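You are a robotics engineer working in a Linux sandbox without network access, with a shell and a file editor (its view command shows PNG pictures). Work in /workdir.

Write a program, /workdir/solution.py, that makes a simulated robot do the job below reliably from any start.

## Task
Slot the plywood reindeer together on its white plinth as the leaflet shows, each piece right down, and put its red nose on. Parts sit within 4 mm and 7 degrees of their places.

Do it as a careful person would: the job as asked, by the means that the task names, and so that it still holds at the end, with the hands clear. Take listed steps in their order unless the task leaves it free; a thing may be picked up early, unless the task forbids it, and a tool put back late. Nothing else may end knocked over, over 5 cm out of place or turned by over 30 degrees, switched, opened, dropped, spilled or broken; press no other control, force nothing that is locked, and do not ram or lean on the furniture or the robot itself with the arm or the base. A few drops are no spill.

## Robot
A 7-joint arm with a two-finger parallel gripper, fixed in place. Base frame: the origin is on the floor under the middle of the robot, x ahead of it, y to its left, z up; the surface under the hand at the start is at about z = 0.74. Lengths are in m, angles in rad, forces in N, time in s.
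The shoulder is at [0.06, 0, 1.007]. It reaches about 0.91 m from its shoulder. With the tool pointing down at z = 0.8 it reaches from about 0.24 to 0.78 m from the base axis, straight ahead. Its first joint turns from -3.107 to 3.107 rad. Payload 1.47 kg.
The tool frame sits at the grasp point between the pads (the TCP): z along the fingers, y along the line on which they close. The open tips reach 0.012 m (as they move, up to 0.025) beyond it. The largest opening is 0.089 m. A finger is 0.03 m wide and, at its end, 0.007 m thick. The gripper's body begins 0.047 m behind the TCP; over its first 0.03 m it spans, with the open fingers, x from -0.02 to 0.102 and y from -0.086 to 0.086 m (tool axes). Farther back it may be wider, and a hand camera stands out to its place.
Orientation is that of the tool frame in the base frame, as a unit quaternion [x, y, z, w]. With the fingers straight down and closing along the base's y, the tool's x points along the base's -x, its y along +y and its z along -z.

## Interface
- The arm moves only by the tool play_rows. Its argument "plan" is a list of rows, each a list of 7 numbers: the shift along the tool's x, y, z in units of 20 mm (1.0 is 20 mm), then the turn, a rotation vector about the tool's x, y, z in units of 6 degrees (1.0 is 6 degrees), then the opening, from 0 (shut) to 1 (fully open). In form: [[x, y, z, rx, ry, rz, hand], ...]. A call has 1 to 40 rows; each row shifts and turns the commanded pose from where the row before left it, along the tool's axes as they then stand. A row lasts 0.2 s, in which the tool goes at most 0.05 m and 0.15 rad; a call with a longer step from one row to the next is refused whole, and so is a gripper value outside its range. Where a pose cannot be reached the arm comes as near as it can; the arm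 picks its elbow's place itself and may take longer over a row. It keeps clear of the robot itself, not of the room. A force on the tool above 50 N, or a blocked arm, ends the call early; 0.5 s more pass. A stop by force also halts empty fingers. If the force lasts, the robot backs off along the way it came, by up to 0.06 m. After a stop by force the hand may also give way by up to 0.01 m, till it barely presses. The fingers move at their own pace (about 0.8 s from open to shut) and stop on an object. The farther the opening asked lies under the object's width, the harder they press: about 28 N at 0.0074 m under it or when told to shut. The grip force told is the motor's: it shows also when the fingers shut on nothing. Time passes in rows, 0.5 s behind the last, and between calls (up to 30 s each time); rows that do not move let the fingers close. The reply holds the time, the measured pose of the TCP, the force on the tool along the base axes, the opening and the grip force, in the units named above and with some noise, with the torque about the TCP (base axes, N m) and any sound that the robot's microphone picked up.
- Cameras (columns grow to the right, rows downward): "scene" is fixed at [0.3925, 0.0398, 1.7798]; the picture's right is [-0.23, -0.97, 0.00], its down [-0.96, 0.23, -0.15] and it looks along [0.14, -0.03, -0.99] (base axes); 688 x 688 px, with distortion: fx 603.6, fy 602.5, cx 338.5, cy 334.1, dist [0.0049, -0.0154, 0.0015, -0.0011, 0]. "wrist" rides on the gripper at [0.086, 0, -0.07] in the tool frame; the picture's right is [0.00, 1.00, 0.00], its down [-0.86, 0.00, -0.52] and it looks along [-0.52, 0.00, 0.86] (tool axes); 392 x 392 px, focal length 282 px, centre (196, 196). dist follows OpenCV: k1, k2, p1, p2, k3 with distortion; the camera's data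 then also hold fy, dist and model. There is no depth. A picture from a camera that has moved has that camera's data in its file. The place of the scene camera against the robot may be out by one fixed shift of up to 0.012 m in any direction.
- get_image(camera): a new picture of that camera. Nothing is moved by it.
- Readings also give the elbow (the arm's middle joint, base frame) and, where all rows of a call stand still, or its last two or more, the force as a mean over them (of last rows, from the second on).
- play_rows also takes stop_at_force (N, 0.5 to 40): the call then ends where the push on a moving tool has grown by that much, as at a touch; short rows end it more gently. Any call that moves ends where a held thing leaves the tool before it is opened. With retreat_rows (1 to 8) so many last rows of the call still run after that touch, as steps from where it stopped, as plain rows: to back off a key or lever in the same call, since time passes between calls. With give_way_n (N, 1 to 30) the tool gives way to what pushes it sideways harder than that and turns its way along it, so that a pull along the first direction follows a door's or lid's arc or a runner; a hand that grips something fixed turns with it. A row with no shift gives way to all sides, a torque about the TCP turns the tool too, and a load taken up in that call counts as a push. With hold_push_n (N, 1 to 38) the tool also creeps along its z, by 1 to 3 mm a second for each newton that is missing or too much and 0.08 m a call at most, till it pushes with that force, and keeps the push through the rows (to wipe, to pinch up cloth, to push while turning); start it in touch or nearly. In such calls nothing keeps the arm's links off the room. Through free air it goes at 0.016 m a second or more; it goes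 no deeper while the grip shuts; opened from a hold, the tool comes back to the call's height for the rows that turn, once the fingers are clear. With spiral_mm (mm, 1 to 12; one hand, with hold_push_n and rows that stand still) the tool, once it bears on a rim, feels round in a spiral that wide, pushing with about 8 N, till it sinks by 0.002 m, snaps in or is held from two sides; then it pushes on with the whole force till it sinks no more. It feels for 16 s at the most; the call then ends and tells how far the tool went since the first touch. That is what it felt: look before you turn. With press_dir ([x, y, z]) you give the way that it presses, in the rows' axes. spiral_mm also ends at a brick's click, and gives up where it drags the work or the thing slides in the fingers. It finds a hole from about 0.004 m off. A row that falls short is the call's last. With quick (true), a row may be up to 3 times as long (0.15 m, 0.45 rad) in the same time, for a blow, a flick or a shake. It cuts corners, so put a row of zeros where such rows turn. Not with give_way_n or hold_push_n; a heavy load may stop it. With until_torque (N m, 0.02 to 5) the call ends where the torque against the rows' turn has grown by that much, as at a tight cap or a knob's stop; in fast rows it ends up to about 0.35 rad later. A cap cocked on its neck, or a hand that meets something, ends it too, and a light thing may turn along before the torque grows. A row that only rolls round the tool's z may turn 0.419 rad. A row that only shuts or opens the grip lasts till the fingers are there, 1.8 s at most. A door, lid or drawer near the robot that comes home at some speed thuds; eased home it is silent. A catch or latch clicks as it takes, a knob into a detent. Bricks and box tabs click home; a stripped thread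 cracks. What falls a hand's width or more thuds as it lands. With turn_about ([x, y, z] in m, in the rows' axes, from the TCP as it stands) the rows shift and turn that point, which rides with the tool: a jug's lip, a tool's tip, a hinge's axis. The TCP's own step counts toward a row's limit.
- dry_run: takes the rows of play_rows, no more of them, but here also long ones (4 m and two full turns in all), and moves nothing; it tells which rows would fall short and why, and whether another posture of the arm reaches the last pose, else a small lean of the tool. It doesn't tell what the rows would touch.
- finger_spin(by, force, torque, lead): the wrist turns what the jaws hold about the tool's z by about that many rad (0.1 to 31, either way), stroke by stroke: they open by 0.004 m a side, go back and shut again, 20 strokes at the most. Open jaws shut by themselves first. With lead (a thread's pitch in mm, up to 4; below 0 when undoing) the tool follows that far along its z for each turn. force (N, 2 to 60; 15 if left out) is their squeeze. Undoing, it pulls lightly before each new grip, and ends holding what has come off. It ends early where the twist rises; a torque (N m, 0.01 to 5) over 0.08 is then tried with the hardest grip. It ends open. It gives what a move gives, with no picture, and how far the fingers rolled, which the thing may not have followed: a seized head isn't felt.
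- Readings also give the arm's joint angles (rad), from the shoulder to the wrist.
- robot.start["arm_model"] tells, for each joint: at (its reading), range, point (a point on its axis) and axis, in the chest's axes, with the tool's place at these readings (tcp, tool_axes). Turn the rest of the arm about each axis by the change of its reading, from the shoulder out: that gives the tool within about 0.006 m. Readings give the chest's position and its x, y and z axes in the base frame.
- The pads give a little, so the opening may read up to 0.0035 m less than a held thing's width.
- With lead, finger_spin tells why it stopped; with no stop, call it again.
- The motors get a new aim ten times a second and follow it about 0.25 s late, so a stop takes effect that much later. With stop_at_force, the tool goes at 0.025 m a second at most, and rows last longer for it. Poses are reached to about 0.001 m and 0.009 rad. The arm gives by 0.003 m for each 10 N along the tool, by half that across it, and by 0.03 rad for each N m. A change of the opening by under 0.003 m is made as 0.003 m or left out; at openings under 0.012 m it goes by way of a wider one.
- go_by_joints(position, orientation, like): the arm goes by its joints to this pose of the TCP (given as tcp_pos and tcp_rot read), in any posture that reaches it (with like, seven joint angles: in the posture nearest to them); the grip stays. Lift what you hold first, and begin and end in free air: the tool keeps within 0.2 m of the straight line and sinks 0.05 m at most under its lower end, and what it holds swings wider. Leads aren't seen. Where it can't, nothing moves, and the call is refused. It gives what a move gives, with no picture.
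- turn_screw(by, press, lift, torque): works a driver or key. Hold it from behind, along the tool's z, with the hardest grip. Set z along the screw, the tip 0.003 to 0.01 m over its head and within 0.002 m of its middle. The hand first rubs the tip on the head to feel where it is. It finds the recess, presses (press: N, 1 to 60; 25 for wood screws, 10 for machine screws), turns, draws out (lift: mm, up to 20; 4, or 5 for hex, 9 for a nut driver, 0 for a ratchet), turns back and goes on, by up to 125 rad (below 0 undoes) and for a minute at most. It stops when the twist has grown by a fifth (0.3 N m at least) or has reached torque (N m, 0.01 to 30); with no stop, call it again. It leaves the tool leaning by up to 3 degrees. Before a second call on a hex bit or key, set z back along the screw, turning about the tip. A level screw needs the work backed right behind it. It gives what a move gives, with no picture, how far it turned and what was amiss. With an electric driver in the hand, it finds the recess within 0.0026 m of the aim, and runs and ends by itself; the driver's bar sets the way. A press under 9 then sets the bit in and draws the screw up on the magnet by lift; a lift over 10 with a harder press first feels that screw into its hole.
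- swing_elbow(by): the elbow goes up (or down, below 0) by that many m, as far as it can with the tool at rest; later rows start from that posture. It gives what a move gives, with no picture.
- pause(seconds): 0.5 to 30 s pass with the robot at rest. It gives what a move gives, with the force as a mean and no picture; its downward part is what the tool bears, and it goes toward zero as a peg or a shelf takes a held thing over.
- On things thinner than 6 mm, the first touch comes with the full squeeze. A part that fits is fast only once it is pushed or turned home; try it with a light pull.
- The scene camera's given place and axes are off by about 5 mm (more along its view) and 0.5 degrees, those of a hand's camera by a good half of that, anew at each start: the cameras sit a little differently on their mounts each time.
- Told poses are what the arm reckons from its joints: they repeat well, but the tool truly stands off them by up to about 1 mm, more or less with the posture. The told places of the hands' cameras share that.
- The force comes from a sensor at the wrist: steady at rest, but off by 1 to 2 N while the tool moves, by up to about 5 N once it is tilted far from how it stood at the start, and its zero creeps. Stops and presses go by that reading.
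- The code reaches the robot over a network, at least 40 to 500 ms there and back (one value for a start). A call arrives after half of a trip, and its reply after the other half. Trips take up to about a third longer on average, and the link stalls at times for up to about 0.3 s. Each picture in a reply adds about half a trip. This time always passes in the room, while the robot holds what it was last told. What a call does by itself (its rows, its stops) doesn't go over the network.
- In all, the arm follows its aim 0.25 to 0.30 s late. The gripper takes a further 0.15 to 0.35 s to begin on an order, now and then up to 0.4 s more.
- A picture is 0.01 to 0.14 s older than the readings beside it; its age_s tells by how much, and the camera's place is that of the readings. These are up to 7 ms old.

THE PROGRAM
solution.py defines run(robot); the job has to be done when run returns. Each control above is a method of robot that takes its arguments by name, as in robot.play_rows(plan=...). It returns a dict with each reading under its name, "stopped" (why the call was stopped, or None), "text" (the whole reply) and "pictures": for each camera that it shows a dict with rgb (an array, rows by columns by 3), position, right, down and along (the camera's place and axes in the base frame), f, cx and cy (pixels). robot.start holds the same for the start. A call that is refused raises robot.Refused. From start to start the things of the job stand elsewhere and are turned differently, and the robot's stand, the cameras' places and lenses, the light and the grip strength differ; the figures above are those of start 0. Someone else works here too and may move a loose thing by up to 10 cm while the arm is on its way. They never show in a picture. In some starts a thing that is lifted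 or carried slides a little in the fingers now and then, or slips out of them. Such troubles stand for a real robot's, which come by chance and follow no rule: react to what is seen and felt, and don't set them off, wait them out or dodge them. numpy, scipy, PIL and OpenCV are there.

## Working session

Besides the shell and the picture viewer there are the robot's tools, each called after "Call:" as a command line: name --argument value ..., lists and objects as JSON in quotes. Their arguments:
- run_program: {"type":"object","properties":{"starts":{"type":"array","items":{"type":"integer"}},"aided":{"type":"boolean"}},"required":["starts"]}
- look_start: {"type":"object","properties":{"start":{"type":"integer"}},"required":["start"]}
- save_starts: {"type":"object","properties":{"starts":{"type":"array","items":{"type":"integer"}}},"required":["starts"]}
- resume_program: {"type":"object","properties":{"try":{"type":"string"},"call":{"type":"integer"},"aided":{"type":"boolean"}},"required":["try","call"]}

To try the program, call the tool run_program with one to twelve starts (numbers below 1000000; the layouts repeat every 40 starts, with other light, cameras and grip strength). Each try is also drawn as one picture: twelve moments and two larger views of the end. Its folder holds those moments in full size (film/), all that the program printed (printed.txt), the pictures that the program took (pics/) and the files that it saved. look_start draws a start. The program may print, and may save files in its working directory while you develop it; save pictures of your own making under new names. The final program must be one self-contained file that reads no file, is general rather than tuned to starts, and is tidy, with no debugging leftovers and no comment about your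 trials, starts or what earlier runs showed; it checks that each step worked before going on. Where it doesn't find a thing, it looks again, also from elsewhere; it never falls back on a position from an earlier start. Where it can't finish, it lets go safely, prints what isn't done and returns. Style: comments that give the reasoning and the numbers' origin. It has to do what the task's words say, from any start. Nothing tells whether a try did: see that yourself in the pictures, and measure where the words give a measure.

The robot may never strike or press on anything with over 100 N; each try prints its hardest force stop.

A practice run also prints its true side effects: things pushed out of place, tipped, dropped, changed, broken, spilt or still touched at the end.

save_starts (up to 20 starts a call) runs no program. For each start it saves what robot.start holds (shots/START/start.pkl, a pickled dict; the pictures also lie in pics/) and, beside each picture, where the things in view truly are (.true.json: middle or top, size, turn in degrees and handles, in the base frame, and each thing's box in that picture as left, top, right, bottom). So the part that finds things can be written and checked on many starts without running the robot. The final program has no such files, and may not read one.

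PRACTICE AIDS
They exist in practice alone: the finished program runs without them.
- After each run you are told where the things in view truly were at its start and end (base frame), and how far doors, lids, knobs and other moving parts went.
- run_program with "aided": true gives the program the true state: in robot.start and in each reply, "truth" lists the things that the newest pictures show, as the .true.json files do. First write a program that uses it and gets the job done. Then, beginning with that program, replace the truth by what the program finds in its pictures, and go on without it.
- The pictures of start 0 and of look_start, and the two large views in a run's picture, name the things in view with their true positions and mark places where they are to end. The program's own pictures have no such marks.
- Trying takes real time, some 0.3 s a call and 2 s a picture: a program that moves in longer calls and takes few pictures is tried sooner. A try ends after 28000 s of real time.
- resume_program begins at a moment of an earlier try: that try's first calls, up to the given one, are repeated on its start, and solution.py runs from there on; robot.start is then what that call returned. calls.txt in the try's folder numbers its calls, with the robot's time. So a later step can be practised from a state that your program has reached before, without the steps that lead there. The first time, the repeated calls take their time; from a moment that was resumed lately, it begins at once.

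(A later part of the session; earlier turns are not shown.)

View /workdir/m.png

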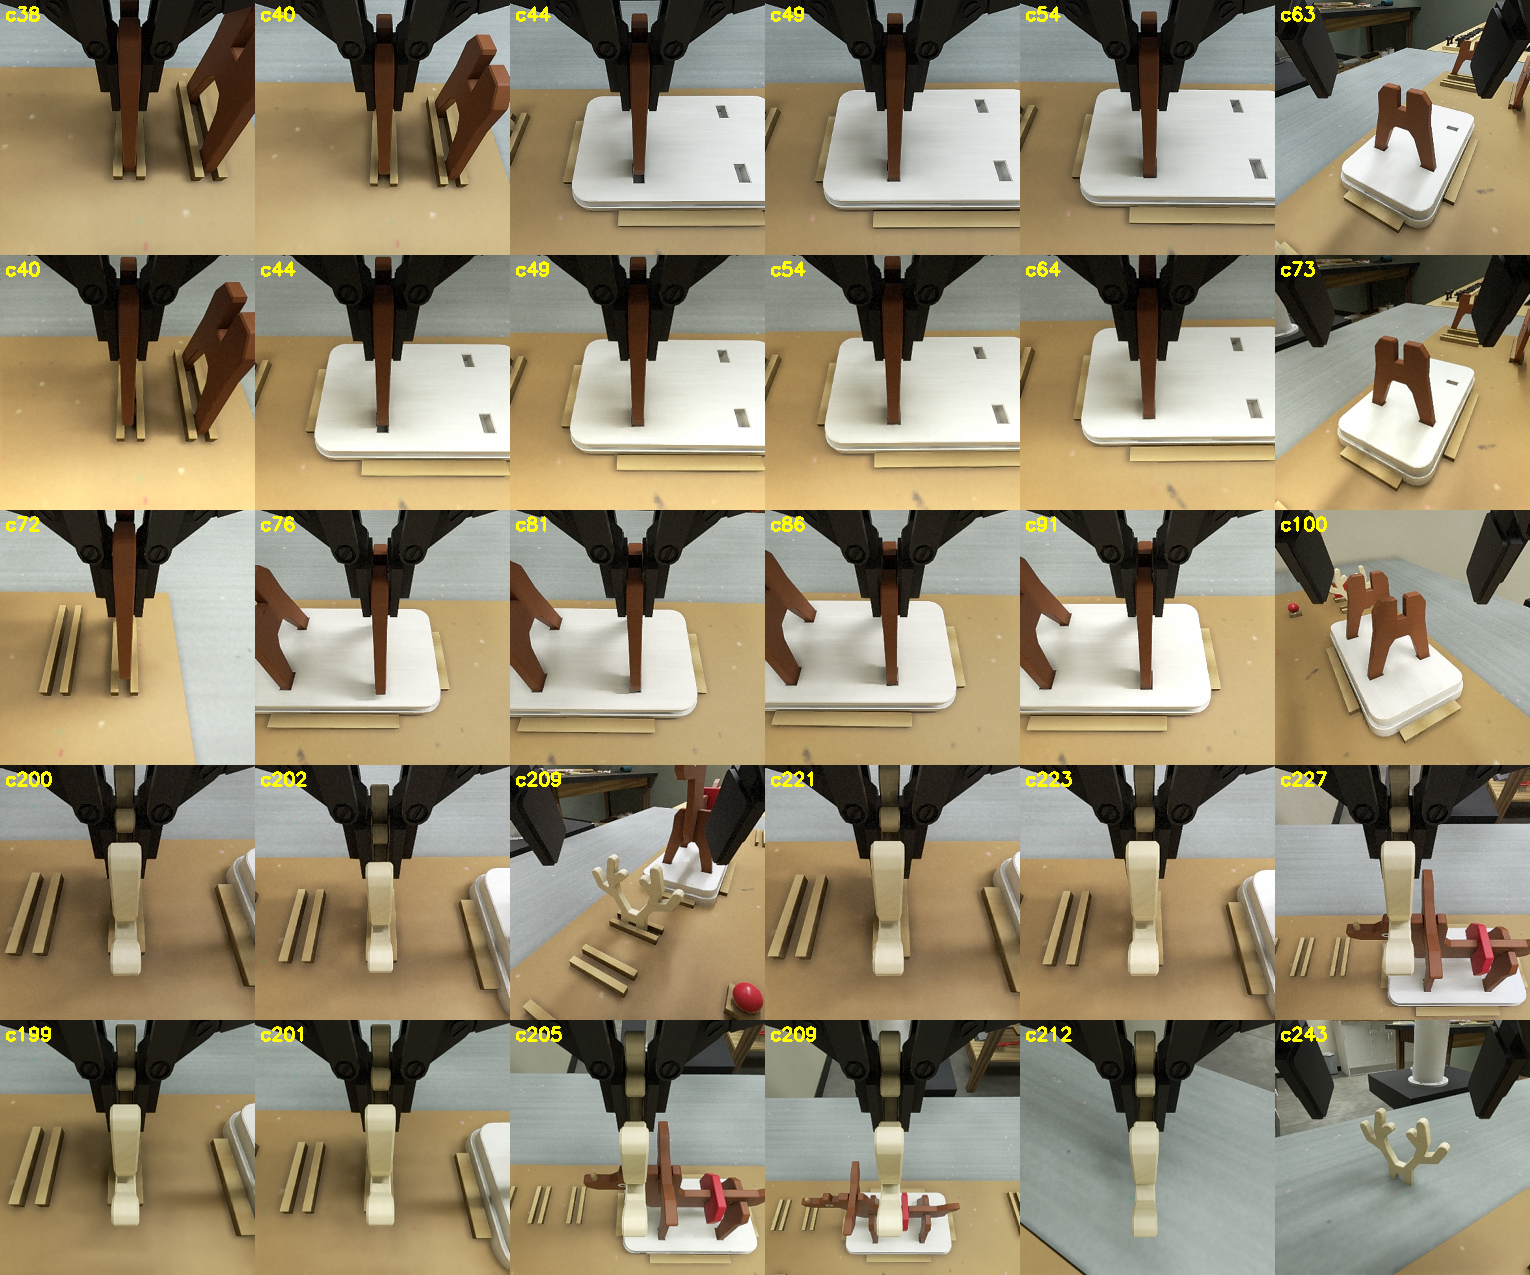

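```bash
cd /workdir; for d in runs/047_* runs/055_*; do python3 - $d <<'E'
import sys
d=sys.argv[1]
c=[(int(l.split()[0]),l.split()[3]) for l in open(d+'/calls.txt') if l.strip()]
im=[n for n,k in c if k=='get_image']
print(d,len(c),[b-a for a,b in zip(im[9:26],im[10:27])])
E
done; cat mk.py; cat harness.py
```

```text
runs/047_start202 260 [2, 4, 8, 3, 3, 3, 5, 4, 2, 4, 8, 3, 3, 3, 6, 4, 2]
runs/047_start205 466 [2, 4, 8, 3, 3, 3, 5, 4, 2, 4, 9, 3, 5, 4, 2, 4, 8]
runs/047_start209 260 [2, 4, 8, 3, 3, 3, 5, 4, 2, 4, 8, 3, 3, 3, 6, 4, 2]
runs/047_start210 261 [2, 4, 9, 3, 3, 3, 5, 4, 2, 4, 8, 3, 3, 4, 5, 4, 2]
runs/047_start213 260 [2, 4, 8, 3, 3, 3, 5, 4, 2, 4, 8, 3, 3, 4, 5, 4, 2]
runs/047_start216 260 [2, 4, 8, 3, 3, 3, 5, 4, 2, 4, 8, 3, 3, 3, 6, 4, 2]
runs/047_start217 260 [2, 4, 8, 3, 3, 3, 5, 4, 2, 4, 8, 3, 3, 4, 5, 4, 2]
runs/047_start219 260 [2, 4, 8, 3, 3, 3, 5, 4, 2, 4, 8, 3, 3, 4, 5, 4, 2]
runs/047_start224 260 [2, 4, 8, 3, 3, 3, 5, 4, 2, 4, 8, 3, 3, 4, 5, 4, 2]
runs/047_start231 281 [2, 4, 8, 3, 3, 3, 5, 4, 2, 4, 8, 3, 3, 4, 5, 4, 2]
runs/047_start233 260 [2, 4, 8, 3, 3, 3, 5, 4, 2, 4, 8, 3, 3, 4, 5, 4, 2]
runs/047_start236 260 [2, 4, 8, 3, 3, 3, 5, 4, 2, 4, 8, 3, 3, 4, 5, 4, 2]
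runs/055_start320 272 [2, 4, 5, 5, 9, 3, 3, 3, 5, 4, 2, 4, 9, 3, 3, 4, 5]
runs/055_start323 260 [2, 4, 8, 3, 3, 3, 5, 4, 2, 4, 8, 3, 3, 4, 5, 4, 2]
runs/055_start327 260 [2, 4, 8, 3, 3, 3, 5, 4, 2, 4, 8, 3, 3, 3, 6, 4, 2]
runs/055_start331 281 [2, 4, 5, 5, 5, 5, 9, 3, 3, 3, 5, 4, 2, 4, 8, 3, 3]
runs/055_start334 276 [2, 4, 8, 3, 3, 3, 5, 4, 2, 4, 5, 5, 5, 9, 3, 3, 3]
runs/055_start338 260 [2, 4, 8, 3, 3, 3, 5, 4, 2, 4, 8, 3, 3, 4, 5, 4, 2]
runs/055_start341 260 [2, 4, 8, 3, 3, 3, 5, 4, 2, 4, 8, 3, 3, 4, 5, 4, 2]
runs/055_start345 261 [2, 4, 8, 3, 3, 3, 5, 4, 2, 4, 9, 3, 3, 4, 5, 4, 2]
runs/055_start348 261 [2, 4, 8, 3, 3, 3, 5, 4, 2, 4, 9, 3, 3, 4, 5, 4, 2]
runs/055_start352 282 [2, 4, 9, 3, 3, 3, 5, 4, 2, 4, 8, 3, 3, 4, 5, 4, 2]
runs/055_start355 316 [2, 4, 8, 3, 3, 3, 5, 4, 2, 4, 8, 3, 3, 4, 5, 4, 2]
runs/055_start359 305 [2, 4, 8, 3, 3, 3, 5, 4, 2, 4, 9, 3, 3, 4, 5, 4, 2]
import sys,pickle,base64
PARTS=['a_geom','b_kit','c_vision','d_arm','e_plan','f_job']
s=''.join(open(f'/workdir/src/{p}.py').read() for p in PARTS)
for extra in sys.argv[1:]:
    if extra.endswith('.py'): s+=open(extra).read()
    elif '@' in extra:
        run,call=extra.split('@'); d=pickle.load(open(f'/workdir/runs/{run}/rec.pkl','rb'))
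        st=next(e['state'] for e in d['pics'] if e['call']>int(call))
        import numpy as np
        def plain(x):
            if isinstance(x,np.ndarray): return x.tolist()
            if isinstance(x,dict): return {k:plain(v) for k,v in x.items()}
            if isinstance(x,(list,tuple)): return [plain(v) for v in x]
            return x.item() if isinstance(x,np.generic) else x
        s+='\n_RESUME = %r\n'%(plain(dict(st,shoulder=d['shoulder'],call=int(call))),)
    else: s+='\n_DROP = dict(%s)\n'%extra
compile(s,'solution.py','exec'); open('/workdir/solution.py','w').write(s)


# ================================ development harness (not part of the final program) ================
import pickle, time, traceback, functools
_DROP = globals().get('_DROP', {})
np.set_printoptions(precision=1, suppress=True, linewidth=200)
_S = {'job': None, 'robot': None, 'pics': [], 'depth': 0, 'truth': None, 'log': None, 'calls': 0}
def _say(*a):
    print(f"{_S['job'].arm.reply['t'] if _S['job'] else 0:6.1f} c{_S['calls']:<3d}" + ' ' * _S['depth'], *a, file=_S['log'], flush=True)
def _things(t): return t['things'] if isinstance(t, dict) else t
class _Proxy:
    def __init__(s, r): s._r = r
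    def __getattr__(s, k):
        v = getattr(s._r, k)
        if not callable(v) or isinstance(v, type): return v
        def f(**kw):
            out = v(**kw); _S['calls'] += 1
            if k == 'get_image': _S['raw'] = out
            if k in ('play_rows', 'go_by_joints', 'swing_elbow'): _S.setdefault('joints', []).append([_S['calls'], out['t'], *out['joint angles'], *out['tcp_pos'], *out['elbow']])
            if any('out of reach' in x for x in out): _say('!short', [out[x] for x in out if 'out of reach' in x][0][:150])
            if out.get('truth') is not None and k == 'get_image': _S['truth'] = _things(out['truth'])
            if out.get('stopped'): _say('!stopped', out['stopped'][:90], np.array(out['ft_force']))
            if 'sound' in out['text'].lower() or 'heard' in out['text'].lower(): _say('!sound', [l for l in out['text'].split('\n') if 'sound' in l.lower() or 'heard' in l.lower()])
            if k == 'dry_run' and 'every row' not in out['text']: _say('!dry', out['text'][:300].replace('\n', ' '))
            return out
        return f
def _state():
    j = _S['job']
    return dict(things={t.name: (None if t.pose is None else t.pose.copy(), t.held) for t in [j.board, *j.eyes.things]}, mount=j.eyes.mount.copy(), white=j.eyes.white.copy(), seated=[p.name for p in j.seated],
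                racks=next((t.solids for t in j.eyes.things if t.name == 'racks'), None) and [(b.loops[0], b.half * 2, b.frame) for b in next(t.solids for t in j.eyes.things if t.name == 'racks')])
_picture = Arm.picture
def _pic(self):
    p = _picture(self); raw = dict(_S['raw']['pictures']['wrist']); raw['png'] = cv2.imencode('.png', raw.pop('rgb'))[1].tobytes()
    p.index = len(_S['pics'])
    _S['pics'].append(dict(raw=raw, tool=self.pose, width=self.width, truth=_S['truth'], state=_state(), call=_S['calls']))
    return p
Arm.picture = _pic
def _d(T):
    sw, sp = swing_and_spin(T); return f"{T[:3,3]} spin{sp:.0f} lean{norm(sw):.0f}"
def _where(t):
    if t.pose is None: return f'{t.name}: ?'
    T = t.pose_at(_S['job'].arm.pose); c = apply(T, (t.skin.min(0) + t.skin.max(0)) / 2)
    s = f"{t.name}{'*' * t.held}: {c} yaw{heading(T[:3,0]):.1f} tilt{angle_between(T[:3,2], UP):.1f}"
    tr = [x for x in _S['truth'] or [] if t.name.split()[-1] in x['name'].split()[-1]]
    if tr:
        x = min(tr, key=lambda x: norm(np.array(x['centre']) * 1000 - c)); s += f" err{c - np.array(x['centre']) * 1000} T:yaw{x.get('yaw')} tilt{x.get('tilt')}"
    return s
def _fmt(a):
    if isinstance(a, Planner): return 'planner'
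    if isinstance(a, Thing): return a.name
    if isinstance(a, Picture): return f'#{a.index}'
    if isinstance(a, Transfer): return f"<{'SEAT' if a.seats else 'REST'} {_fmt(a.grip)} to {_d(a.target @ a.grip.pose)}>"
    if isinstance(a, Grip): return f"grip(w{a.width:.0f} c{a.cost:.0f} tip{apply(a.pose, [0, 0, fingertip(a.width)])} z{(10 * a.pose[:3,2]).round()})"
    if isinstance(a, np.ndarray): return _d(a) if a.shape == (4, 4) else str(a) if a.size < 8 else f'arr{a.shape}'
    if isinstance(a, (list, tuple)): return '[' + ' '.join(map(_fmt, a)) + ']' if len(a) < 20 else f'list{len(a)}'
    if isinstance(a, float): return f'{a:.2f}'
    return str(a)
def _trace(cls, name, enter=True, after=None, args=None):
    if not hasattr(cls, name): return
    f = getattr(cls, name)
    @functools.wraps(f)
    def g(self, *a, **k):
        head = name + '(' + ', '.join(map(_fmt, a[:args])) + ''.join(f', {x}={_fmt(y)}' for x, y in k.items() if x != 'about') + ')'
        if enter: _say(head)
        _S['depth'] += 1; t0 = time.process_time()
        try: out = f(self, *a, **k)
        except Exception as e:
            _S['depth'] -= 1; _say(name if enter else head, 'RAISED', repr(e)); raise
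        _S['depth'] -= 1; dt = time.process_time() - t0
        if out is not None or not enter or after: _say(name if enter else head, '->', _fmt(out), f'({dt:.1f}s)' if dt > 1 else '', after(self, *a) if after else '')
        return out
    setattr(cls, name, g)
for n in ('look_round', 'take', 'insert', 'set_down', 'release', 'put_aside', 'inspect', 'push', 'finish'): _trace(Job, n)
for n in ('is_seated', 'look_at', 'survey'): _trace(Job, n, False)
_trace(Job, 'choose', False, args=1)
_trace(Arm, 'press_down', False, args=0, after=lambda s, *a: str(s.pose[:3, 3]) + str(s.reply['ft_force']))
_trace(Arm, 'raise_elbow', False)
_trace(Eyes, 'find_axis', False, after=lambda s, p, *a: _where(p))
_trace(Job, 'locate', after=lambda s, p, *a: _where(p))
_trace(Job, 'track', False, after=lambda s, p, *a: f"slid{(p.place - apply(s.first_hold[1], p.middle))} {twist_of(inv(s.first_hold[1]) @ p.pose)[3:]} {_where(p)}")
_trace(Eyes, 'search', False, after=lambda s, p, *a: _where(p), args=2)
_trace(Arm, 'grip', False, after=lambda s, *a: f'{s.width:.1f}')
_fit = Eyes.fit
def _fit2(self, group, pictures, sigma, *a, **k):
    import sys
    before = [t.pose for t in group]; out = _fit(self, group, pictures, sigma, *a, **k)
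    if sys._getframe(1).f_code.co_name != 'search':
        t = group[0]; m = twist_of(inv(before[0]) @ t.pose); m[:3] = apply(t.pose, t.middle) - apply(before[0], t.middle)
        _say(f"fit {t.name}{'+' * (len(group) - 1)} {_fmt(pictures)} {out:.2f} moved{m}")
    return out
Eyes.fit = _fit2
_follow = Arm.follow
def _follow2(self, path, touch=None, *a, **k):
    out = _follow(self, path, touch, *a, **k)
    if touch: _say('guarded', out, 'off', self.pose[:3, 3] - path[-1][:3, 3], np.array(self.reply['ft_force']))
    return out
Arm.follow = _follow2
_rng = np.random.default_rng(); _dropped = set()
_go = Job.go
def _go2(self, goal):
    p = self.held
    if p and p.name not in _dropped:
        _dropped.add(p.name)
        if _rng.random() < _DROP.get(p.kind, _DROP.get('all', 0)):
            arm = self.arm; path = self.route(goal) or [arm.pose]; f = float(np.clip(_rng.uniform(-0.1, 1.1), 0, 1))
            k = int(f * len(path)); path = [arm.pose, *path, path[-1], path[-1], path[-1]][:k + 4]
            rows = arm.rows(path)
            for r in rows[k:]: r[6] = (arm.width + 3.5) / OPEN
            for i in range(0, len(rows), 40): arm.reply = arm.robot.play_rows(plan=rows[i:i + 40])
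            arm.reply = arm.robot.pause(seconds=0.7); arm.grip(0); _say('FORCED DROP', p.name, round(f, 2), _d(arm.pose))
            raise Slipped(f'forced drop of {p.name} at {f:.2f}')
    return _go(self, goal)
Job.go = _go2
_init = Job.__init__
def _init2(self, robot):
    st = globals().get('_RESUME')
    if st:
        robot.start.setdefault('arm_model', {'point': [[0, 0, 0]] * 2}); robot.start.setdefault('chest position', [0, 0, 0])
    _init(self, robot); _S['job'] = self
    if st:
        j = self; j.arm.shoulder = np.array(st['shoulder']); j.arm.opening = j.arm.width; _S['calls'] = st['call']
        j.eyes.things += [make_leaflet(j.board), Thing('racks', 'board', [], [Prism(o, t, np.array(f)) for o, t, f in st['racks']])]
        for t in [j.board, *j.eyes.things]:
            T, t.held = st['things'][t.name]; t.pose = None if T is None else np.array(T)
        for t in j.eyes.things[-2:]: t.pose = j.board.pose
        j.eyes.mount = np.array(st['mount']); j.eyes.white = np.array(st['white']); j.seated = [p for p in j.pieces if p.name in st['seated']]
        j.nose_stand = apply(j.plinth.pose, [225, 105, -9]) if 0 else np.array(j.plinth.pose[:3, 3]) + [105, -225, -9.3]
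        if j.held: j.arm.opening = 0; j.first_hold = j.arm.picture(), j.held.pose
Job.__init__ = _init2
_step = Job.step
def _step2(self):
    if any(p.name == _DROP.get('stop') for p in self.seated): return True
    return _step(self)
Job.step = _step2
_run = run
def run(robot):
    _S['log'] = open('log.txt', 'w'); _S['robot'] = robot; t0 = time.process_time()
    try: _run(_Proxy(robot))
    except Exception:
        _say(traceback.format_exc()); print(traceback.format_exc()[-600:])
    finally:
        _say('END cpu', round(time.process_time() - t0)); 
        pickle.dump(dict(pics=_S['pics'], final=_state(), joints=np.array(_S.get('joints', [])), shoulder=_S['job'].arm.shoulder), open('rec.pkl', 'wb'))
# forced code paths
_has_slid = Job.has_slid
def _has_slid2(self, piece):
    out = _has_slid(self, piece)
    if out: _say('HAS SLID')
    if _rng.random() < _DROP.get('fakeslide', 0): _say('FAKE SLIDE'); return True
    return out
Job.has_slid = _has_slid2
_insert = Job.insert
def _insert2(self, piece, transfer):
    if _rng.random() < _DROP.get('fakemiss', 0): raise Setback(f'fake miss {piece.name}')
    return _insert(self, piece, transfer)
Job.insert = _insert2
_nose_slid = Job.nose_has_slid
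def _nose_slid2(self, picture):
    out = _nose_slid(self, picture)
    if out: _say('NOSE HAS SLID')
    if _rng.random() < _DROP.get('fakenose', 0) and not _S.get('faked'): _S['faked'] = 1; _say('FAKE NOSE SLIDE'); return True
    return out
Job.nose_has_slid = _nose_slid2
_pushes = Planner.pushes
def _pushes2(self):
    skin = apply(self.piece.pose, self.piece.skin)
    for s, e, drag in _pushes(self):
        if _DROP.get('drag') and (not drag or norm(swing_and_spin(s)[0]) < _DROP['drag'] - 2): continue
        _say('DRAG' if drag else 'PUSH', _d(s), (e - s)[:3, 3]); yield s, e, drag
Planner.pushes = _pushes2
_insert3 = Job.insert
_askewed = set()
def _insert4(self, piece, transfer):
    if piece.flat and piece.name not in _askewed and transfer.grip.width == PLY and _rng.random() < _DROP.get('askew', 0):
        _askewed.add(piece.name); pic, T = self.first_hold
        d, a = _rng.uniform(15, 40), _rng.uniform(-20, 20); pads = pose((0, 0, 15))
        piece.pose = pose((0, 0, -d)) @ pads @ pose(y=a) @ inv(pads) @ T; self.first_hold = pic, piece.pose; _say('ASKEW', piece.name, round(d), round(a))
    return _insert3(self, piece, transfer)
Job.insert = _insert4
```

```bash
cd /workdir && cat src/d_arm.py; grep -n "def find_slide" -A48 src/c_vision.py
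```

```text
# --------------------------------------------------------------------------------------------------
# Moving
# --------------------------------------------------------------------------------------------------

OPEN = 88.8  # the widest opening


class Setback(Exception):
    """A step did not work. The job goes on from a new look at things."""


class Slipped(Setback):
    """What the hand held has left it."""


class FellShort(Setback):
    """The arm could not follow a path to its end."""


class NoWay(Setback):
    """No clear way was found; the arm has not moved."""


def hand_pose(place, yaw, lean=0):
    """Fingers down; at yaw 180 they close along y and the camera is on the far side. A lean tips
    the hand toward the camera's side, which lowers the camera."""
    return pose(place, z=yaw, y=180 - lean)


def view_pose(target, distance, yaw, pitch):
    """The tool's pose when the camera looks at target, pitch degrees off straight down."""
    camera = pose(target, z=yaw, y=180 - pitch) @ pose((0, 0, -distance), z=90)
    return camera @ inv(MOUNT)


def swing_and_spin(T):
    """The tool's attitude as a swing away from straight down, and a spin about the upright that
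    is counted from 'camera away from the robot', where the last joint is in mid range."""
    swing = turn_between(-UP, T[..., :3, 2])
    x_axis = Rotation.from_rotvec(-swing, degrees=True).apply(T[..., :3, 0].copy())
    return swing, wrap(heading(x_axis) - heading(T[..., :3, 3]))


def between(a, b, step):
    """Poses from a (left out) to b, at most step mm and 7 degrees apart (a row may turn 8.6). The
    hand never spins through 'camera toward the robot', where the last joint has its ends."""
    ends = []
    for T in (a, b):
        swing, spin = swing_and_spin(T)
        ends.append(np.r_[T[:3, 3], swing, 180 + spin + heading(T[:3, 3])])
    change = ends[1] - ends[0]
    count = int(max(norm(change[:3]) / step, (norm(change[3:6]) + abs(change[6])) / 7)) + 1
    return [twisted(v[:6]) @ hand_pose((0, 0, 0), v[6]) for v in np.linspace(*ends, count + 1)[1:]]


class Arm:
    """The robot's calls, in millimetres and poses."""

    def __init__(self, robot):
        self.robot, self.reply = robot, robot.start
        second_joint = robot.start["arm_model"]["point"][1]
        self.shoulder = 1000 * np.add(robot.start["chest position"], second_joint)
        self.opening = OPEN  # as asked for

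    @property
    def pose(self):
        T = pose(1000 * np.array(self.reply["tcp_pos"]))
        T[:3, :3] = Rotation.from_quat(self.reply["tcp_rot"]).as_matrix()
        return T

    @property
    def width(self):
        return 1000 * self.reply["width"]

    @property
    def elbow(self):
        return 1000 * np.array(self.reply["elbow"])

    @property
    def tangled(self):
        """Whether the wrist has flipped over, or a rolling joint is within 1 rad of its ends."""
        angles = self.reply["joint angles"]
        return angles[5] < 0 or max(map(abs, angles[:5:2])) > 2.05

    def call(self, control, **arguments):
        try:
            return getattr(self.robot, control)(**arguments)
        except self.robot.Refused as refusal:
            raise NoWay(f"{control} was refused: {refusal}") from None

    def rows(self, path):
        poses = np.array([self.pose, *path])
        steps = twist_of(inv(poses[:-1]) @ poses[1:]) / [20, 20, 20, 6, 6, 6]  # the rows' units
        return [[*map(float, step), float(self.opening / OPEN)] for step in steps]

    def can_follow(self, path):
        """Asks the robot whether all of the path is in reach; one call takes 40 rows."""
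        path = [path[i] for i in np.unique(np.linspace(0, len(path) - 1, 40).round().astype(int))]
        return "every row is in reach" in self.call("dry_run", plan=self.rows(path))["text"]

    def play(self, rows, **guard):
        """Gives whether the guard ended the rows; any other stop is a setback."""
        for first in range(0, len(rows), 40):
            self.reply = self.call("play_rows", plan=rows[first:first + 40], **guard)
            stopped = self.reply["stopped"]
            if stopped and "left the tool" in stopped:
                raise Slipped("the piece slipped out of the fingers")
            if stopped and not guard:
                raise Setback(stopped)
            if stopped:
                return True
        return False

    def follow(self, path, touch=None):
        """Goes along the path and comes to rest; two more rows make up for the arm's lag. With
        touch (N) it goes slowly and stops at that force; gives whether it did."""
        rows = self.rows([*path, path[-1], path[-1]])
        touched = self.play(rows, stop_at_force=touch) if touch else self.play(rows)
        if not touched and norm(self.pose[:3, 3] - path[-1][:3, 3]) > 12:
            raise FellShort("the arm fell short of its goal")
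        return touched

    def straight(self, goal, step=15, touch=None):
        return self.follow(between(self.pose, goal, step), touch)

    def press_down(self, path, **feeling):
        """Presses down lightly, first at rest and then all along the path."""
        rows, down = self.rows([self.pose] * 3 + path), (-self.pose[2, :3]).tolist()
        self.play(rows, hold_push_n=6, press_dir=down, **feeling)

    def grip(self, opening):
        """A single row that does not move the arm lasts till the fingers are there."""
        self.opening = min(opening, OPEN)
        self.play([[0, 0, 0, 0, 0, 0, float(self.opening / OPEN)]])

    def unfold(self, goal):
        """Goes to goal by the joints, into the posture that has the elbow up and all joints in mid
        range. On straight paths the arm picks its own posture, which drifts toward their ends."""
        bearing = float(np.radians(heading(goal[:3, 3])))
        turn = Rotation.from_matrix(goal[:3, :3]).as_quat()
        self.reply = self.call("go_by_joints", position=(goal[:3, 3] / 1000).tolist(),
                               orientation=turn.tolist(), like=[bearing, 0, 0, 2, 0, 1, bearing])
        if self.reply["stopped"]:
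            raise Setback(self.reply["stopped"])
        self.reply = self.call("pause", seconds=0.5)

    def raise_elbow(self, height):
        self.reply = self.call("swing_elbow", by=float(height / 1000))

    def picture(self):
        raw = self.call("get_image", camera="wrist")["pictures"]["wrist"]
        return Picture(raw, self.pose[:3, 3], self.width)
384:    def find_slide(self, piece, before, now):
385-        """How the held piece has slid and turned between the pads from one picture to the other,
386-        as a pose in the tool frame. A held plate is seen edge on, too thin to be fitted anew; but
387-        the steps of shade at its corners can be followed."""
388-        points, pixels, normals, rim = self.visible_edges(piece, before)
389-        offset, trust = self.find_edges(before, piece.colour, pixels, normals, rim, 3)
390-        useful = (abs(normals[:, 1]) > 0.5) & (trust > 0.05)  # only edges across the fingers tell
391-        if not useful.any():
392-            return np.eye(4)
393-        points = apply(piece.pose, points[useful])
394-        found = (pixels + offset[:, None] * normals)[useful]
395-        # It is gravity that moves the piece, with the hand as it stood then, now, or in between.
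396-        # After 45 mm even the deepest grip would have lost a plate, and after 10 mm the nose.
397-        most, turns = (45, spaced(-20, 20, 1)) if piece.flat else (10, [0])
398-        fall, blend, turn = lattice(spaced(0, most, 0.5), (0, 0.5, 1), turns).T
399-        up = np.outer(blend, now.tool[2, :3]) + np.outer(1 - blend, before.tool[2, :3])
400-        down, pads = unit(-up * [1, 0, 1]), pose((0, 0, fingertip(PLY) - 10))
401-        moves = pads @ twisted(np.c_[fall[:, None] * down, np.outer(turn, [0, 1, 0])]) @ inv(pads)
402-        # A move has to explain the picture clearly better than rest does; all the more so if it
403-        # is a turn for which the piece's weight has no lever.
404-        lever = np.cross(piece.place - pads[:3, 3], down)[:, 1] * np.sign(turn)
405-        doubt = (0.08 * (fall + abs(turn) > 0) + 0.004 * fall
406-                 + np.where(lever > 6, 0.01, 0.05) * abs(turn))
407-        flow = (self.project(now, apply(now.tool @ moves, points))
408-                - self.project(now, apply(now.tool, points)))
409-        plain = read(before.steps, found[None])[0]
410-        match = np.minimum(read(now.steps, found + flow), 1.1 * plain) @ plain / (plain @ plain)
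411-        return moves[(match - doubt).argmax()]
412-
413-    def flat_score(self, nose, picture, axes):
414-        """For each axis, how well a flat across it explains the nose's outline. The outline's
415-        middle and size are fitted anew for each axis, since the flat has biased them."""
416-        points, pixels, normals, rim = self.visible_edges(nose, picture)
417-        offset, trust = self.find_edges(picture, nose.colour, pixels, normals, rim, 6)
418-        sight = self.eye(picture) - nose.place
419-        cut = NOSE.cut(axes, unit(sight), unit(points - NOSE.centre))
420-        offset = offset + cut * picture.f / norm(sight)
421-        terms, miss = np.c_[normals, np.ones(len(rim))], offset - np.median(offset, 1)[:, None]
422-        for _ in range(3):
423-            weighted = (trust / (1 + miss ** 2))[:, None] * terms.T
424-            normal = weighted @ terms + 0.1 * np.eye(3)
425-            miss = offset - (terms @ np.linalg.solve(normal, weighted @ offset[..., None]))[..., 0]
426-        return -np.log1p((miss / 0.5) ** 2) @ trust
427-
428-    def hole_score(self, nose, picture, axes):
429-        """For each axis, how much darker the place of the hole is than the smooth shading of the
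430-        ball would make it. A hole is at least a third darker; a fifth counts as nothing."""
431-        def in_sight(normals):
432-            points = nose.place + NOSE.radius * normals
```

```bash
cd /workdir && python3 mk.py "stop='hind legs'" harness.py && tail -3 solution.py
```

```text
        piece.pose = pose((0, 0, -d)) @ pads @ pose(y=a) @ inv(pads) @ T; self.first_hold = pic, piece.pose; _say('ASKEW', piece.name, round(d), round(a))
    return _insert3(self, piece, transfer)
Job.insert = _insert4
```

Call:
run_program --starts '[320,331,334]' --aided true

```text
start 320: the program ran to its end; ended at 156 s after 90 calls; force stops 0; side effects: none; picture: runs/056_start320/film.png
truly, at the start (base frame, m): pair of reindeer legs middle [0.567, 0.335, 0.8], turned -90.0 degrees; pair of reindeer legs middle [0.567, 0.275, 0.8], turned -90.0 degrees; reindeer body middle [0.697, 0.262, 0.812], turned -90.0 degrees; reindeer saddle middle [0.567, -0.245, 0.772], turned -90.0 degrees; reindeer ears middle [0.567, -0.31, 0.764], turned -90.0 degrees; reindeer antlers middle [0.567, -0.18, 0.794], turned -90.0 degrees; reindeer nose middle [0.687, -0.215, 0.766], turned -90.0 degrees; reindeer plinth middle [0.582, 0.01, 0.762], turned -90.0 degrees; reindeer work board middle [0.637, 0.01, 0.752], turned -90.0 degrees
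truly, at the end (base frame, m): pair of reindeer legs middle [0.582, -0.035, 0.814], turned -90.0 degrees; pair of reindeer legs middle [0.582, 0.055, 0.814], turned -90.0 degrees; reindeer body middle [0.697, 0.262, 0.812], turned -90.0 degrees; reindeer saddle middle [0.567, -0.245, 0.772], turned -90.0 degrees; reindeer antlers middle [0.567, -0.18, 0.794], turned -90.0 degrees; reindeer nose middle [0.687, -0.215, 0.766], turned -90.0 degrees; reindeer plinth middle [0.582, 0.01, 0.762], turned -90.0 degrees; reindeer work board middle [0.637, 0.01, 0.752], turned -90.0 degrees
Not done. Not in place: body, saddle, ears, antlers, nose

start 331: the program ran to its end; ended at 156 s after 90 calls; force stops 0; side effects: none; picture: runs/056_start331/film.png
truly, at the start (base frame, m): pair of reindeer legs middle [0.567, 0.235, 0.8], turned -90.0 degrees; pair of reindeer legs middle [0.567, 0.175, 0.8], turned -90.0 degrees; reindeer body middle [0.697, 0.162, 0.812], turned -90.0 degrees; reindeer saddle middle [0.567, -0.345, 0.772], turned -90.0 degrees; reindeer ears middle [0.567, -0.41, 0.764], turned -90.0 degrees; reindeer antlers middle [0.567, -0.28, 0.794], turned -90.0 degrees; reindeer nose middle [0.687, -0.315, 0.766], turned -90.0 degrees
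truly, at the end (base frame, m): pair of reindeer legs middle [0.583, -0.045, 0.814], turned -90.0 degrees; pair of reindeer legs middle [0.583, -0.135, 0.814], turned -90.0 degrees; reindeer body middle [0.697, 0.162, 0.812], turned -90.0 degrees; reindeer saddle middle [0.567, -0.345, 0.772], turned -90.0 degrees; reindeer ears middle [0.567, -0.41, 0.764], turned -90.0 degrees; reindeer antlers middle [0.567, -0.28, 0.794], turned -90.0 degrees; reindeer nose middle [0.687, -0.315, 0.766], turned -90.0 degrees; reindeer plinth middle [0.583, -0.09, 0.762], turned -90.0 degrees
Not done. Not in place: body, saddle, ears, antlers, nose

start 334: the program ran to its end; ended at 321 s after 175 calls; force stops 0; side effects: none; picture: runs/056_start334/film.png
truly, at the start (base frame, m): pair of reindeer legs middle [0.567, 0.235, 0.8], turned -90.0 degrees; pair of reindeer legs middle [0.567, 0.175, 0.8], turned -90.0 degrees; reindeer body middle [0.697, 0.162, 0.812], turned -90.0 degrees; reindeer saddle middle [0.567, -0.345, 0.772], turned -90.0 degrees; reindeer ears middle [0.567, -0.41, 0.764], turned -90.0 degrees; reindeer antlers middle [0.567, -0.28, 0.794], turned -90.0 degrees; reindeer nose middle [0.687, -0.315, 0.766], turned -90.0 degrees; reindeer plinth middle [0.582, -0.09, 0.762], turned -90.0 degrees; reindeer work board middle [0.637, -0.09, 0.752], turned -90.0 degrees
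truly, at the end (base frame, m): pair of reindeer legs middle [0.582, -0.045, 0.814], turned -90.0 degrees; pair of reindeer legs middle [0.582, -0.135, 0.814], turned -90.0 degrees; reindeer body middle [0.697, 0.162, 0.812], turned -90.0 degrees; reindeer saddle middle [0.567, -0.345, 0.772], turned -90.0 degrees; reindeer ears middle [0.567, -0.41, 0.764], turned -90.0 degrees; reindeer antlers middle [0.567, -0.28, 0.794], turned -90.0 degrees; reindeer nose middle [0.687, -0.315, 0.766], turned -90.0 degrees; reindeer plinth middle [0.582, -0.09, 0.762], turned -90.0 degrees
Setback: the piece slipped out of the fingers
Setback: lost sight of the hind legs
Not done. Not in place: body, saddle, ears, antlers, nose
```

```bash
cd /workdir && python3 mk.py && cmp solution.py solution_final3.py && echo restored; for s in 320 331 334; do echo == $s; grep -E "track|guarded|press_down|insert|take|HAS|release|RAISED|!" runs/056_start$s/log.txt | cut -c1-220; done
```

```text
restored
== 320
  54.5 c30  take(front legs, grip(w9 c0 tip[-0.  0. 45.] z[ -0.   0. -10.]), [ 0.  0. 25.])
  68.3 c36   guarded False off [0.3 0.5 0.2] [ 0.1  0.2 -0.1]
  72.0 c39  take -> True  
  72.0 c40  track(front legs) -> [#10 True]  slid[-0.  0. -0.] [-0.1  0.  -0. ] front legs*: [567.9 334.9 826.2] yaw-0.1 tilt0.3 err[ 0.9 -0.1  1.2] T:yaw-90.0 tilt0
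  78.6 c42  insert(front legs, <SEAT grip(w9 c0 tip[-0.  0. 45.] z[ -0.   0. -10.]) to [581.9 -35.  833.1] spin4 lean0>)
  81.0 c43   guarded False off [0.4 0.1 0.1] [ 0.   0.1 -0.3]
  81.0 c44   track(front legs) -> [#11 True]  slid[-0.  0. -0.] [-0.1  0.1 -0. ] front legs*: [582.8 -35.3 836.6] yaw0.4 tilt0.2 err[ 0.8 -0.3  1.6] T:yaw-90.0 tilt0
  82.5 c45   guarded False off [ 0.   0.2 -0.2] [0.2 0.2 0.1]
  84.7 c46   guarded False off [-0.4 -0.3  0.9] [-0.1 -0.3  0.4]
  84.7 c46   release(front legs, [582.6 -34.8 763.8] spin107 lean180)
 111.5 c62  take(hind legs, grip(w9 c0 tip[-0.  0. 45.] z[ -0.   0. -10.]), [ 0.  0. 25.])
 122.7 c68   guarded False off [-0.6 -0.8 -0.6] [-0.1  0.2 -0.6]
 126.6 c71  take -> True  
 126.6 c72  track(hind legs) -> [#18 True]  slid[ 0. -0. -0.] [0. 0. 0.] hind legs*: [567.  274.5 826.1] yaw0.1 tilt0.2 err[0.  0.5 1.1] T:yaw-90.0 tilt0
 129.5 c74  insert(hind legs, <SEAT grip(w9 c0 tip[-0.  0. 45.] z[ -0.   0. -10.]) to [582.3  54.8 833.5] spin-5 lean0>)
 131.9 c75   guarded False off [ 0.3  0.2 -0.3] [ 0.3  0.1 -0.5]
 131.9 c76   track(hind legs) -> [#19 True]  slid[ 0.  0. -0.] [-0.  0. -0.] hind legs*: [582.3  54.6 836.5] yaw-0.1 tilt0.2 err[ 0.3 -0.4  0.5] T:yaw-90.0 tilt0
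 133.4 c77   guarded False off [-0.5  0.  -0.3] [-0.1  0.3 -0.2]
 135.6 c78   guarded False off [ 0.4 -0.2 -0.5] [-0.6 -0.2 -0.8]
 135.6 c78   release(hind legs, [582.4  55.1 764. ] spin10 lean180)
== 331
  54.5 c30  take(front legs, grip(w9 c0 tip[-0.  0. 45.] z[ -0.   0. -10.]), [ 0.  0. 25.])
  64.7 c36   guarded False off [-0.6  0.2 -0. ] [0.3 0.  0. ]
  68.4 c39  take -> True  
  68.4 c40  track(front legs) -> [#10 True]  slid[ 0. -0. -0.] [ 0.  0. -0.] front legs*: [566.2 175.6 825.6] yaw-0.2 tilt0.4 err[-0.8  0.6  0.6] T:yaw-90.0 tilt0
  73.4 c42  insert(front legs, <SEAT grip(w9 c0 tip[-0.  0. 45.] z[ -0.   0. -10.]) to [ 581.6 -134.2  831.4] spin13 lean0>)
  75.9 c43   guarded False off [ 0.2  0.1 -0.8] [0.2 0.1 0.1]
  75.9 c44   track(front legs) -> [#11 True]  slid[0.  0.  7.5] [0. 0. 0.] front legs*: [ 582.7 -134.7  823.8] yaw0.3 tilt0.3 err[-0.3  0.3 -7.2] T:yaw-90.0 tilt0
  77.6 c45   guarded False off [0.1 0.1 0.4] [ 0.1  0.2 -0.6]
  80.5 c46   guarded False off [0.1 0.3 0.9] [0.2 0.  2.1]
  80.5 c46   release(front legs, [ 582.3 -134.7  762.8] spin-51 lean180)
 108.3 c62  take(hind legs, grip(w9 c0 tip[-0.  0. 45.] z[ -0.   0. -10.]), [ 0.  0. 25.])
 119.4 c68   guarded False off [-0.1  0.1  0. ] [0.  0.3 0.4]
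 123.2 c71  take -> True  
 123.2 c72  track(hind legs) -> [#18 True]  slid[ 0. -0.  0.] [0.1 0.  0. ] hind legs*: [566.6 235.  824.6] yaw-0.3 tilt0.3 err[-0.4  0.  -0.4] T:yaw-90.0 tilt0
 128.1 c74  insert(hind legs, <SEAT grip(w9 c0 tip[-0.  0. 45.] z[ -0.   0. -10.]) to [582.4 -44.2 833. ] spin4 lean0>)
 130.5 c75   guarded False off [0.3 0.3 0. ] [ 0.2  0.2 -0.2]
 130.5 c76   track(hind legs) -> [#19 True]  slid[-0.  -0.1 15. ] [ 0.2 -0.   0. ] hind legs*: [582.2 -44.4 820.5] yaw-0.1 tilt0.1 err[ 0.2  0.6 -8.5] T:yaw-90.0 tilt0
 132.4 c77   guarded False off [-0.  -0.4  0.4] [ 0.2  0.3 -0.7]
 132.4 c78   !stopped stopped in row 11: the force on the tool changed by as much as was asked; the commanded po [-0.2  0.3  0.7]
 135.3 c78   guarded True off [ 0.2 -0.4  5.9] [-0.2  0.3  0.7]
 135.3 c78   release(hind legs, [582.5 -44.3 763.6] spin138 lean180)
== 334
  60.2 c30  take(front legs, grip(w9 c0 tip[-0.  0. 45.] z[ -0.   0. -10.]), [ 0.  0. 25.])
  71.8 c36   guarded False off [0.1 0.2 0.1] [0.2 0.1 0.1]
  76.1 c39  take -> True  
  76.1 c40  track(front legs) -> [#10 True]  slid[-0.  0. -0.] [-0.1  0.  -0. ] front legs*: [566.7 176.1 824.7] yaw-0.4 tilt0.6 err[-0.3  0.1  0.7] T:yaw-90.0 tilt0
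  81.8 c42  insert(front legs, <SEAT grip(w9 c0 tip[-0.  0. 45.] z[ -0.   0. -10.]) to [ 581.5 -133.1  830.2] spin13 lean0>)
  84.5 c43   guarded False off [0.3 0.1 0. ] [ 0.3  0.1 -0.2]
  84.5 c44   track(front legs) -> [#11 True]  slid[-0.  0. -0.] [ 0.1  0.1 -0. ] front legs*: [ 582.9 -133.5  832.8] yaw0.1 tilt0.4 err[-0.1  0.5 -0.2] T:yaw-90.0 tilt0
  86.5 c45   guarded False off [-0.5  0.4  0.3] [ 0.2  0.2 -0.1]
  86.5 c46   !stopped stopped in row 8: the force on the tool changed by as much as was asked; the commanded pos [-0.3  0.4  0. ]
  88.9 c46   guarded True off [ 0.3 -0.2  1.4] [-0.3  0.4  0. ]
  88.9 c46   release(front legs, [ 582.  -134.3  762.3] spin74 lean180)
 119.2 c62  take(hind legs, grip(w9 c0 tip[ 0.  0. 45.] z[  0.   0. -10.]), [ 0.  0. 25.])
 131.5 c68   guarded False off [-0.5 -0.3 -0.4] [0.2 0.1 0. ]
 135.8 c71  take -> True  
 135.8 c72  track(hind legs) -> [#18 True]  slid[0. 0. 0.] [ 0.1 -0.  -0. ] hind legs*: [566.8 234.8 825.6] yaw179.9 tilt0.3 err[-0.2 -0.2  0.6] T:yaw-90.0 tilt0
 135.8 c74  !stopped stopped in row 10: the held thing left the tool; the commanded pose is now the measured on [0.3 0.1 0.1]
 192.2 c106 take(hind legs, grip(w59 c52 tip[-0.   7.6 71.4] z[-0. -7. -7.]), [ 0.  0. 25.])
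 198.6 c110 take RAISED Setback('lost sight of the hind legs')
 253.1 c142 take(hind legs, grip(w17 c72 tip[30.5 -2.6 27.9] z[ 1.  9. -4.]), [ 0.  0. 25.])
 264.7 c148  guarded False off [-0.1 -0.4 -0.4] [ 0.1 -0.2 -0.2]
 268.9 c151 take -> True  
 268.9 c152 track(hind legs) -> [#38 True]  slid[ 0.2  0.2 -0.3] [-0.1 -0.   0.1] hind legs*: [636.1  87.1 779.6] yaw-177.9 tilt89.6 err[0.1 0.1 0.6] T:yaw55.0 tilt90
 276.1 c154 insert(hind legs, <SEAT grip(w17 c72 tip[30.5 -2.6 27.9] z[ 1.  9. -4.]) to [553.2 -17.3 801.6] spin-78 lean69>)
 278.8 c155  guarded False off [ 0.2 -0.4  0. ] [ 0.   0.5 -0.3]
 278.8 c156  track(hind legs) -> [#39 True]  slid[ 5.3  0.1 -1.4] [-1.1 -0.1 -0. ] hind legs*: [581.4 -44.8 841.3] yaw179.9 tilt1.8 err[-0.6  1.2  0.3] T:yaw-91.0 tilt2
 281.4 c157  guarded False off [-0.2  0.  -0.1] [ 0.4  0.5 -0.5]
 281.4 c158  !stopped stopped in row 4: the force on the tool changed by as much as was asked; the commanded pos [0.3 0.4 0.1]
 283.1 c158  guarded True off [0.1 0.2 3. ] [0.3 0.4 0.1]
 283.1 c159   !stopped stopped in row 3: it sank and bears again, or is held from two sides; the commanded pose i [-0.1  0.6  0.5]
 289.0 c159  press_down(, spiral_mm=4) -> None  [552.1 -20.6 800.1][-0.1, 0.6, 0.5]
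 290.8 c161  track(hind legs) -> [#40 True]  slid[ 6.7  0.5 -0.7] [-4.2  0.9 -0.8] hind legs*: [581.8 -46.3 831.6] yaw-179.9 tilt2.2 err[-0.2  0.7  0.6] T:yaw-90.0 tilt3
 292.9 c162  guarded False off [-0.6  0.5  0.1] [ 0.2  0.4 -1. ]
 294.9 c163  guarded False off [ 0.7 -0.2  0.2] [ 0.6  0.  -0.7]
 294.9 c163  release(hind legs, [582.5 -44.  763. ] spin-147 lean180)
```

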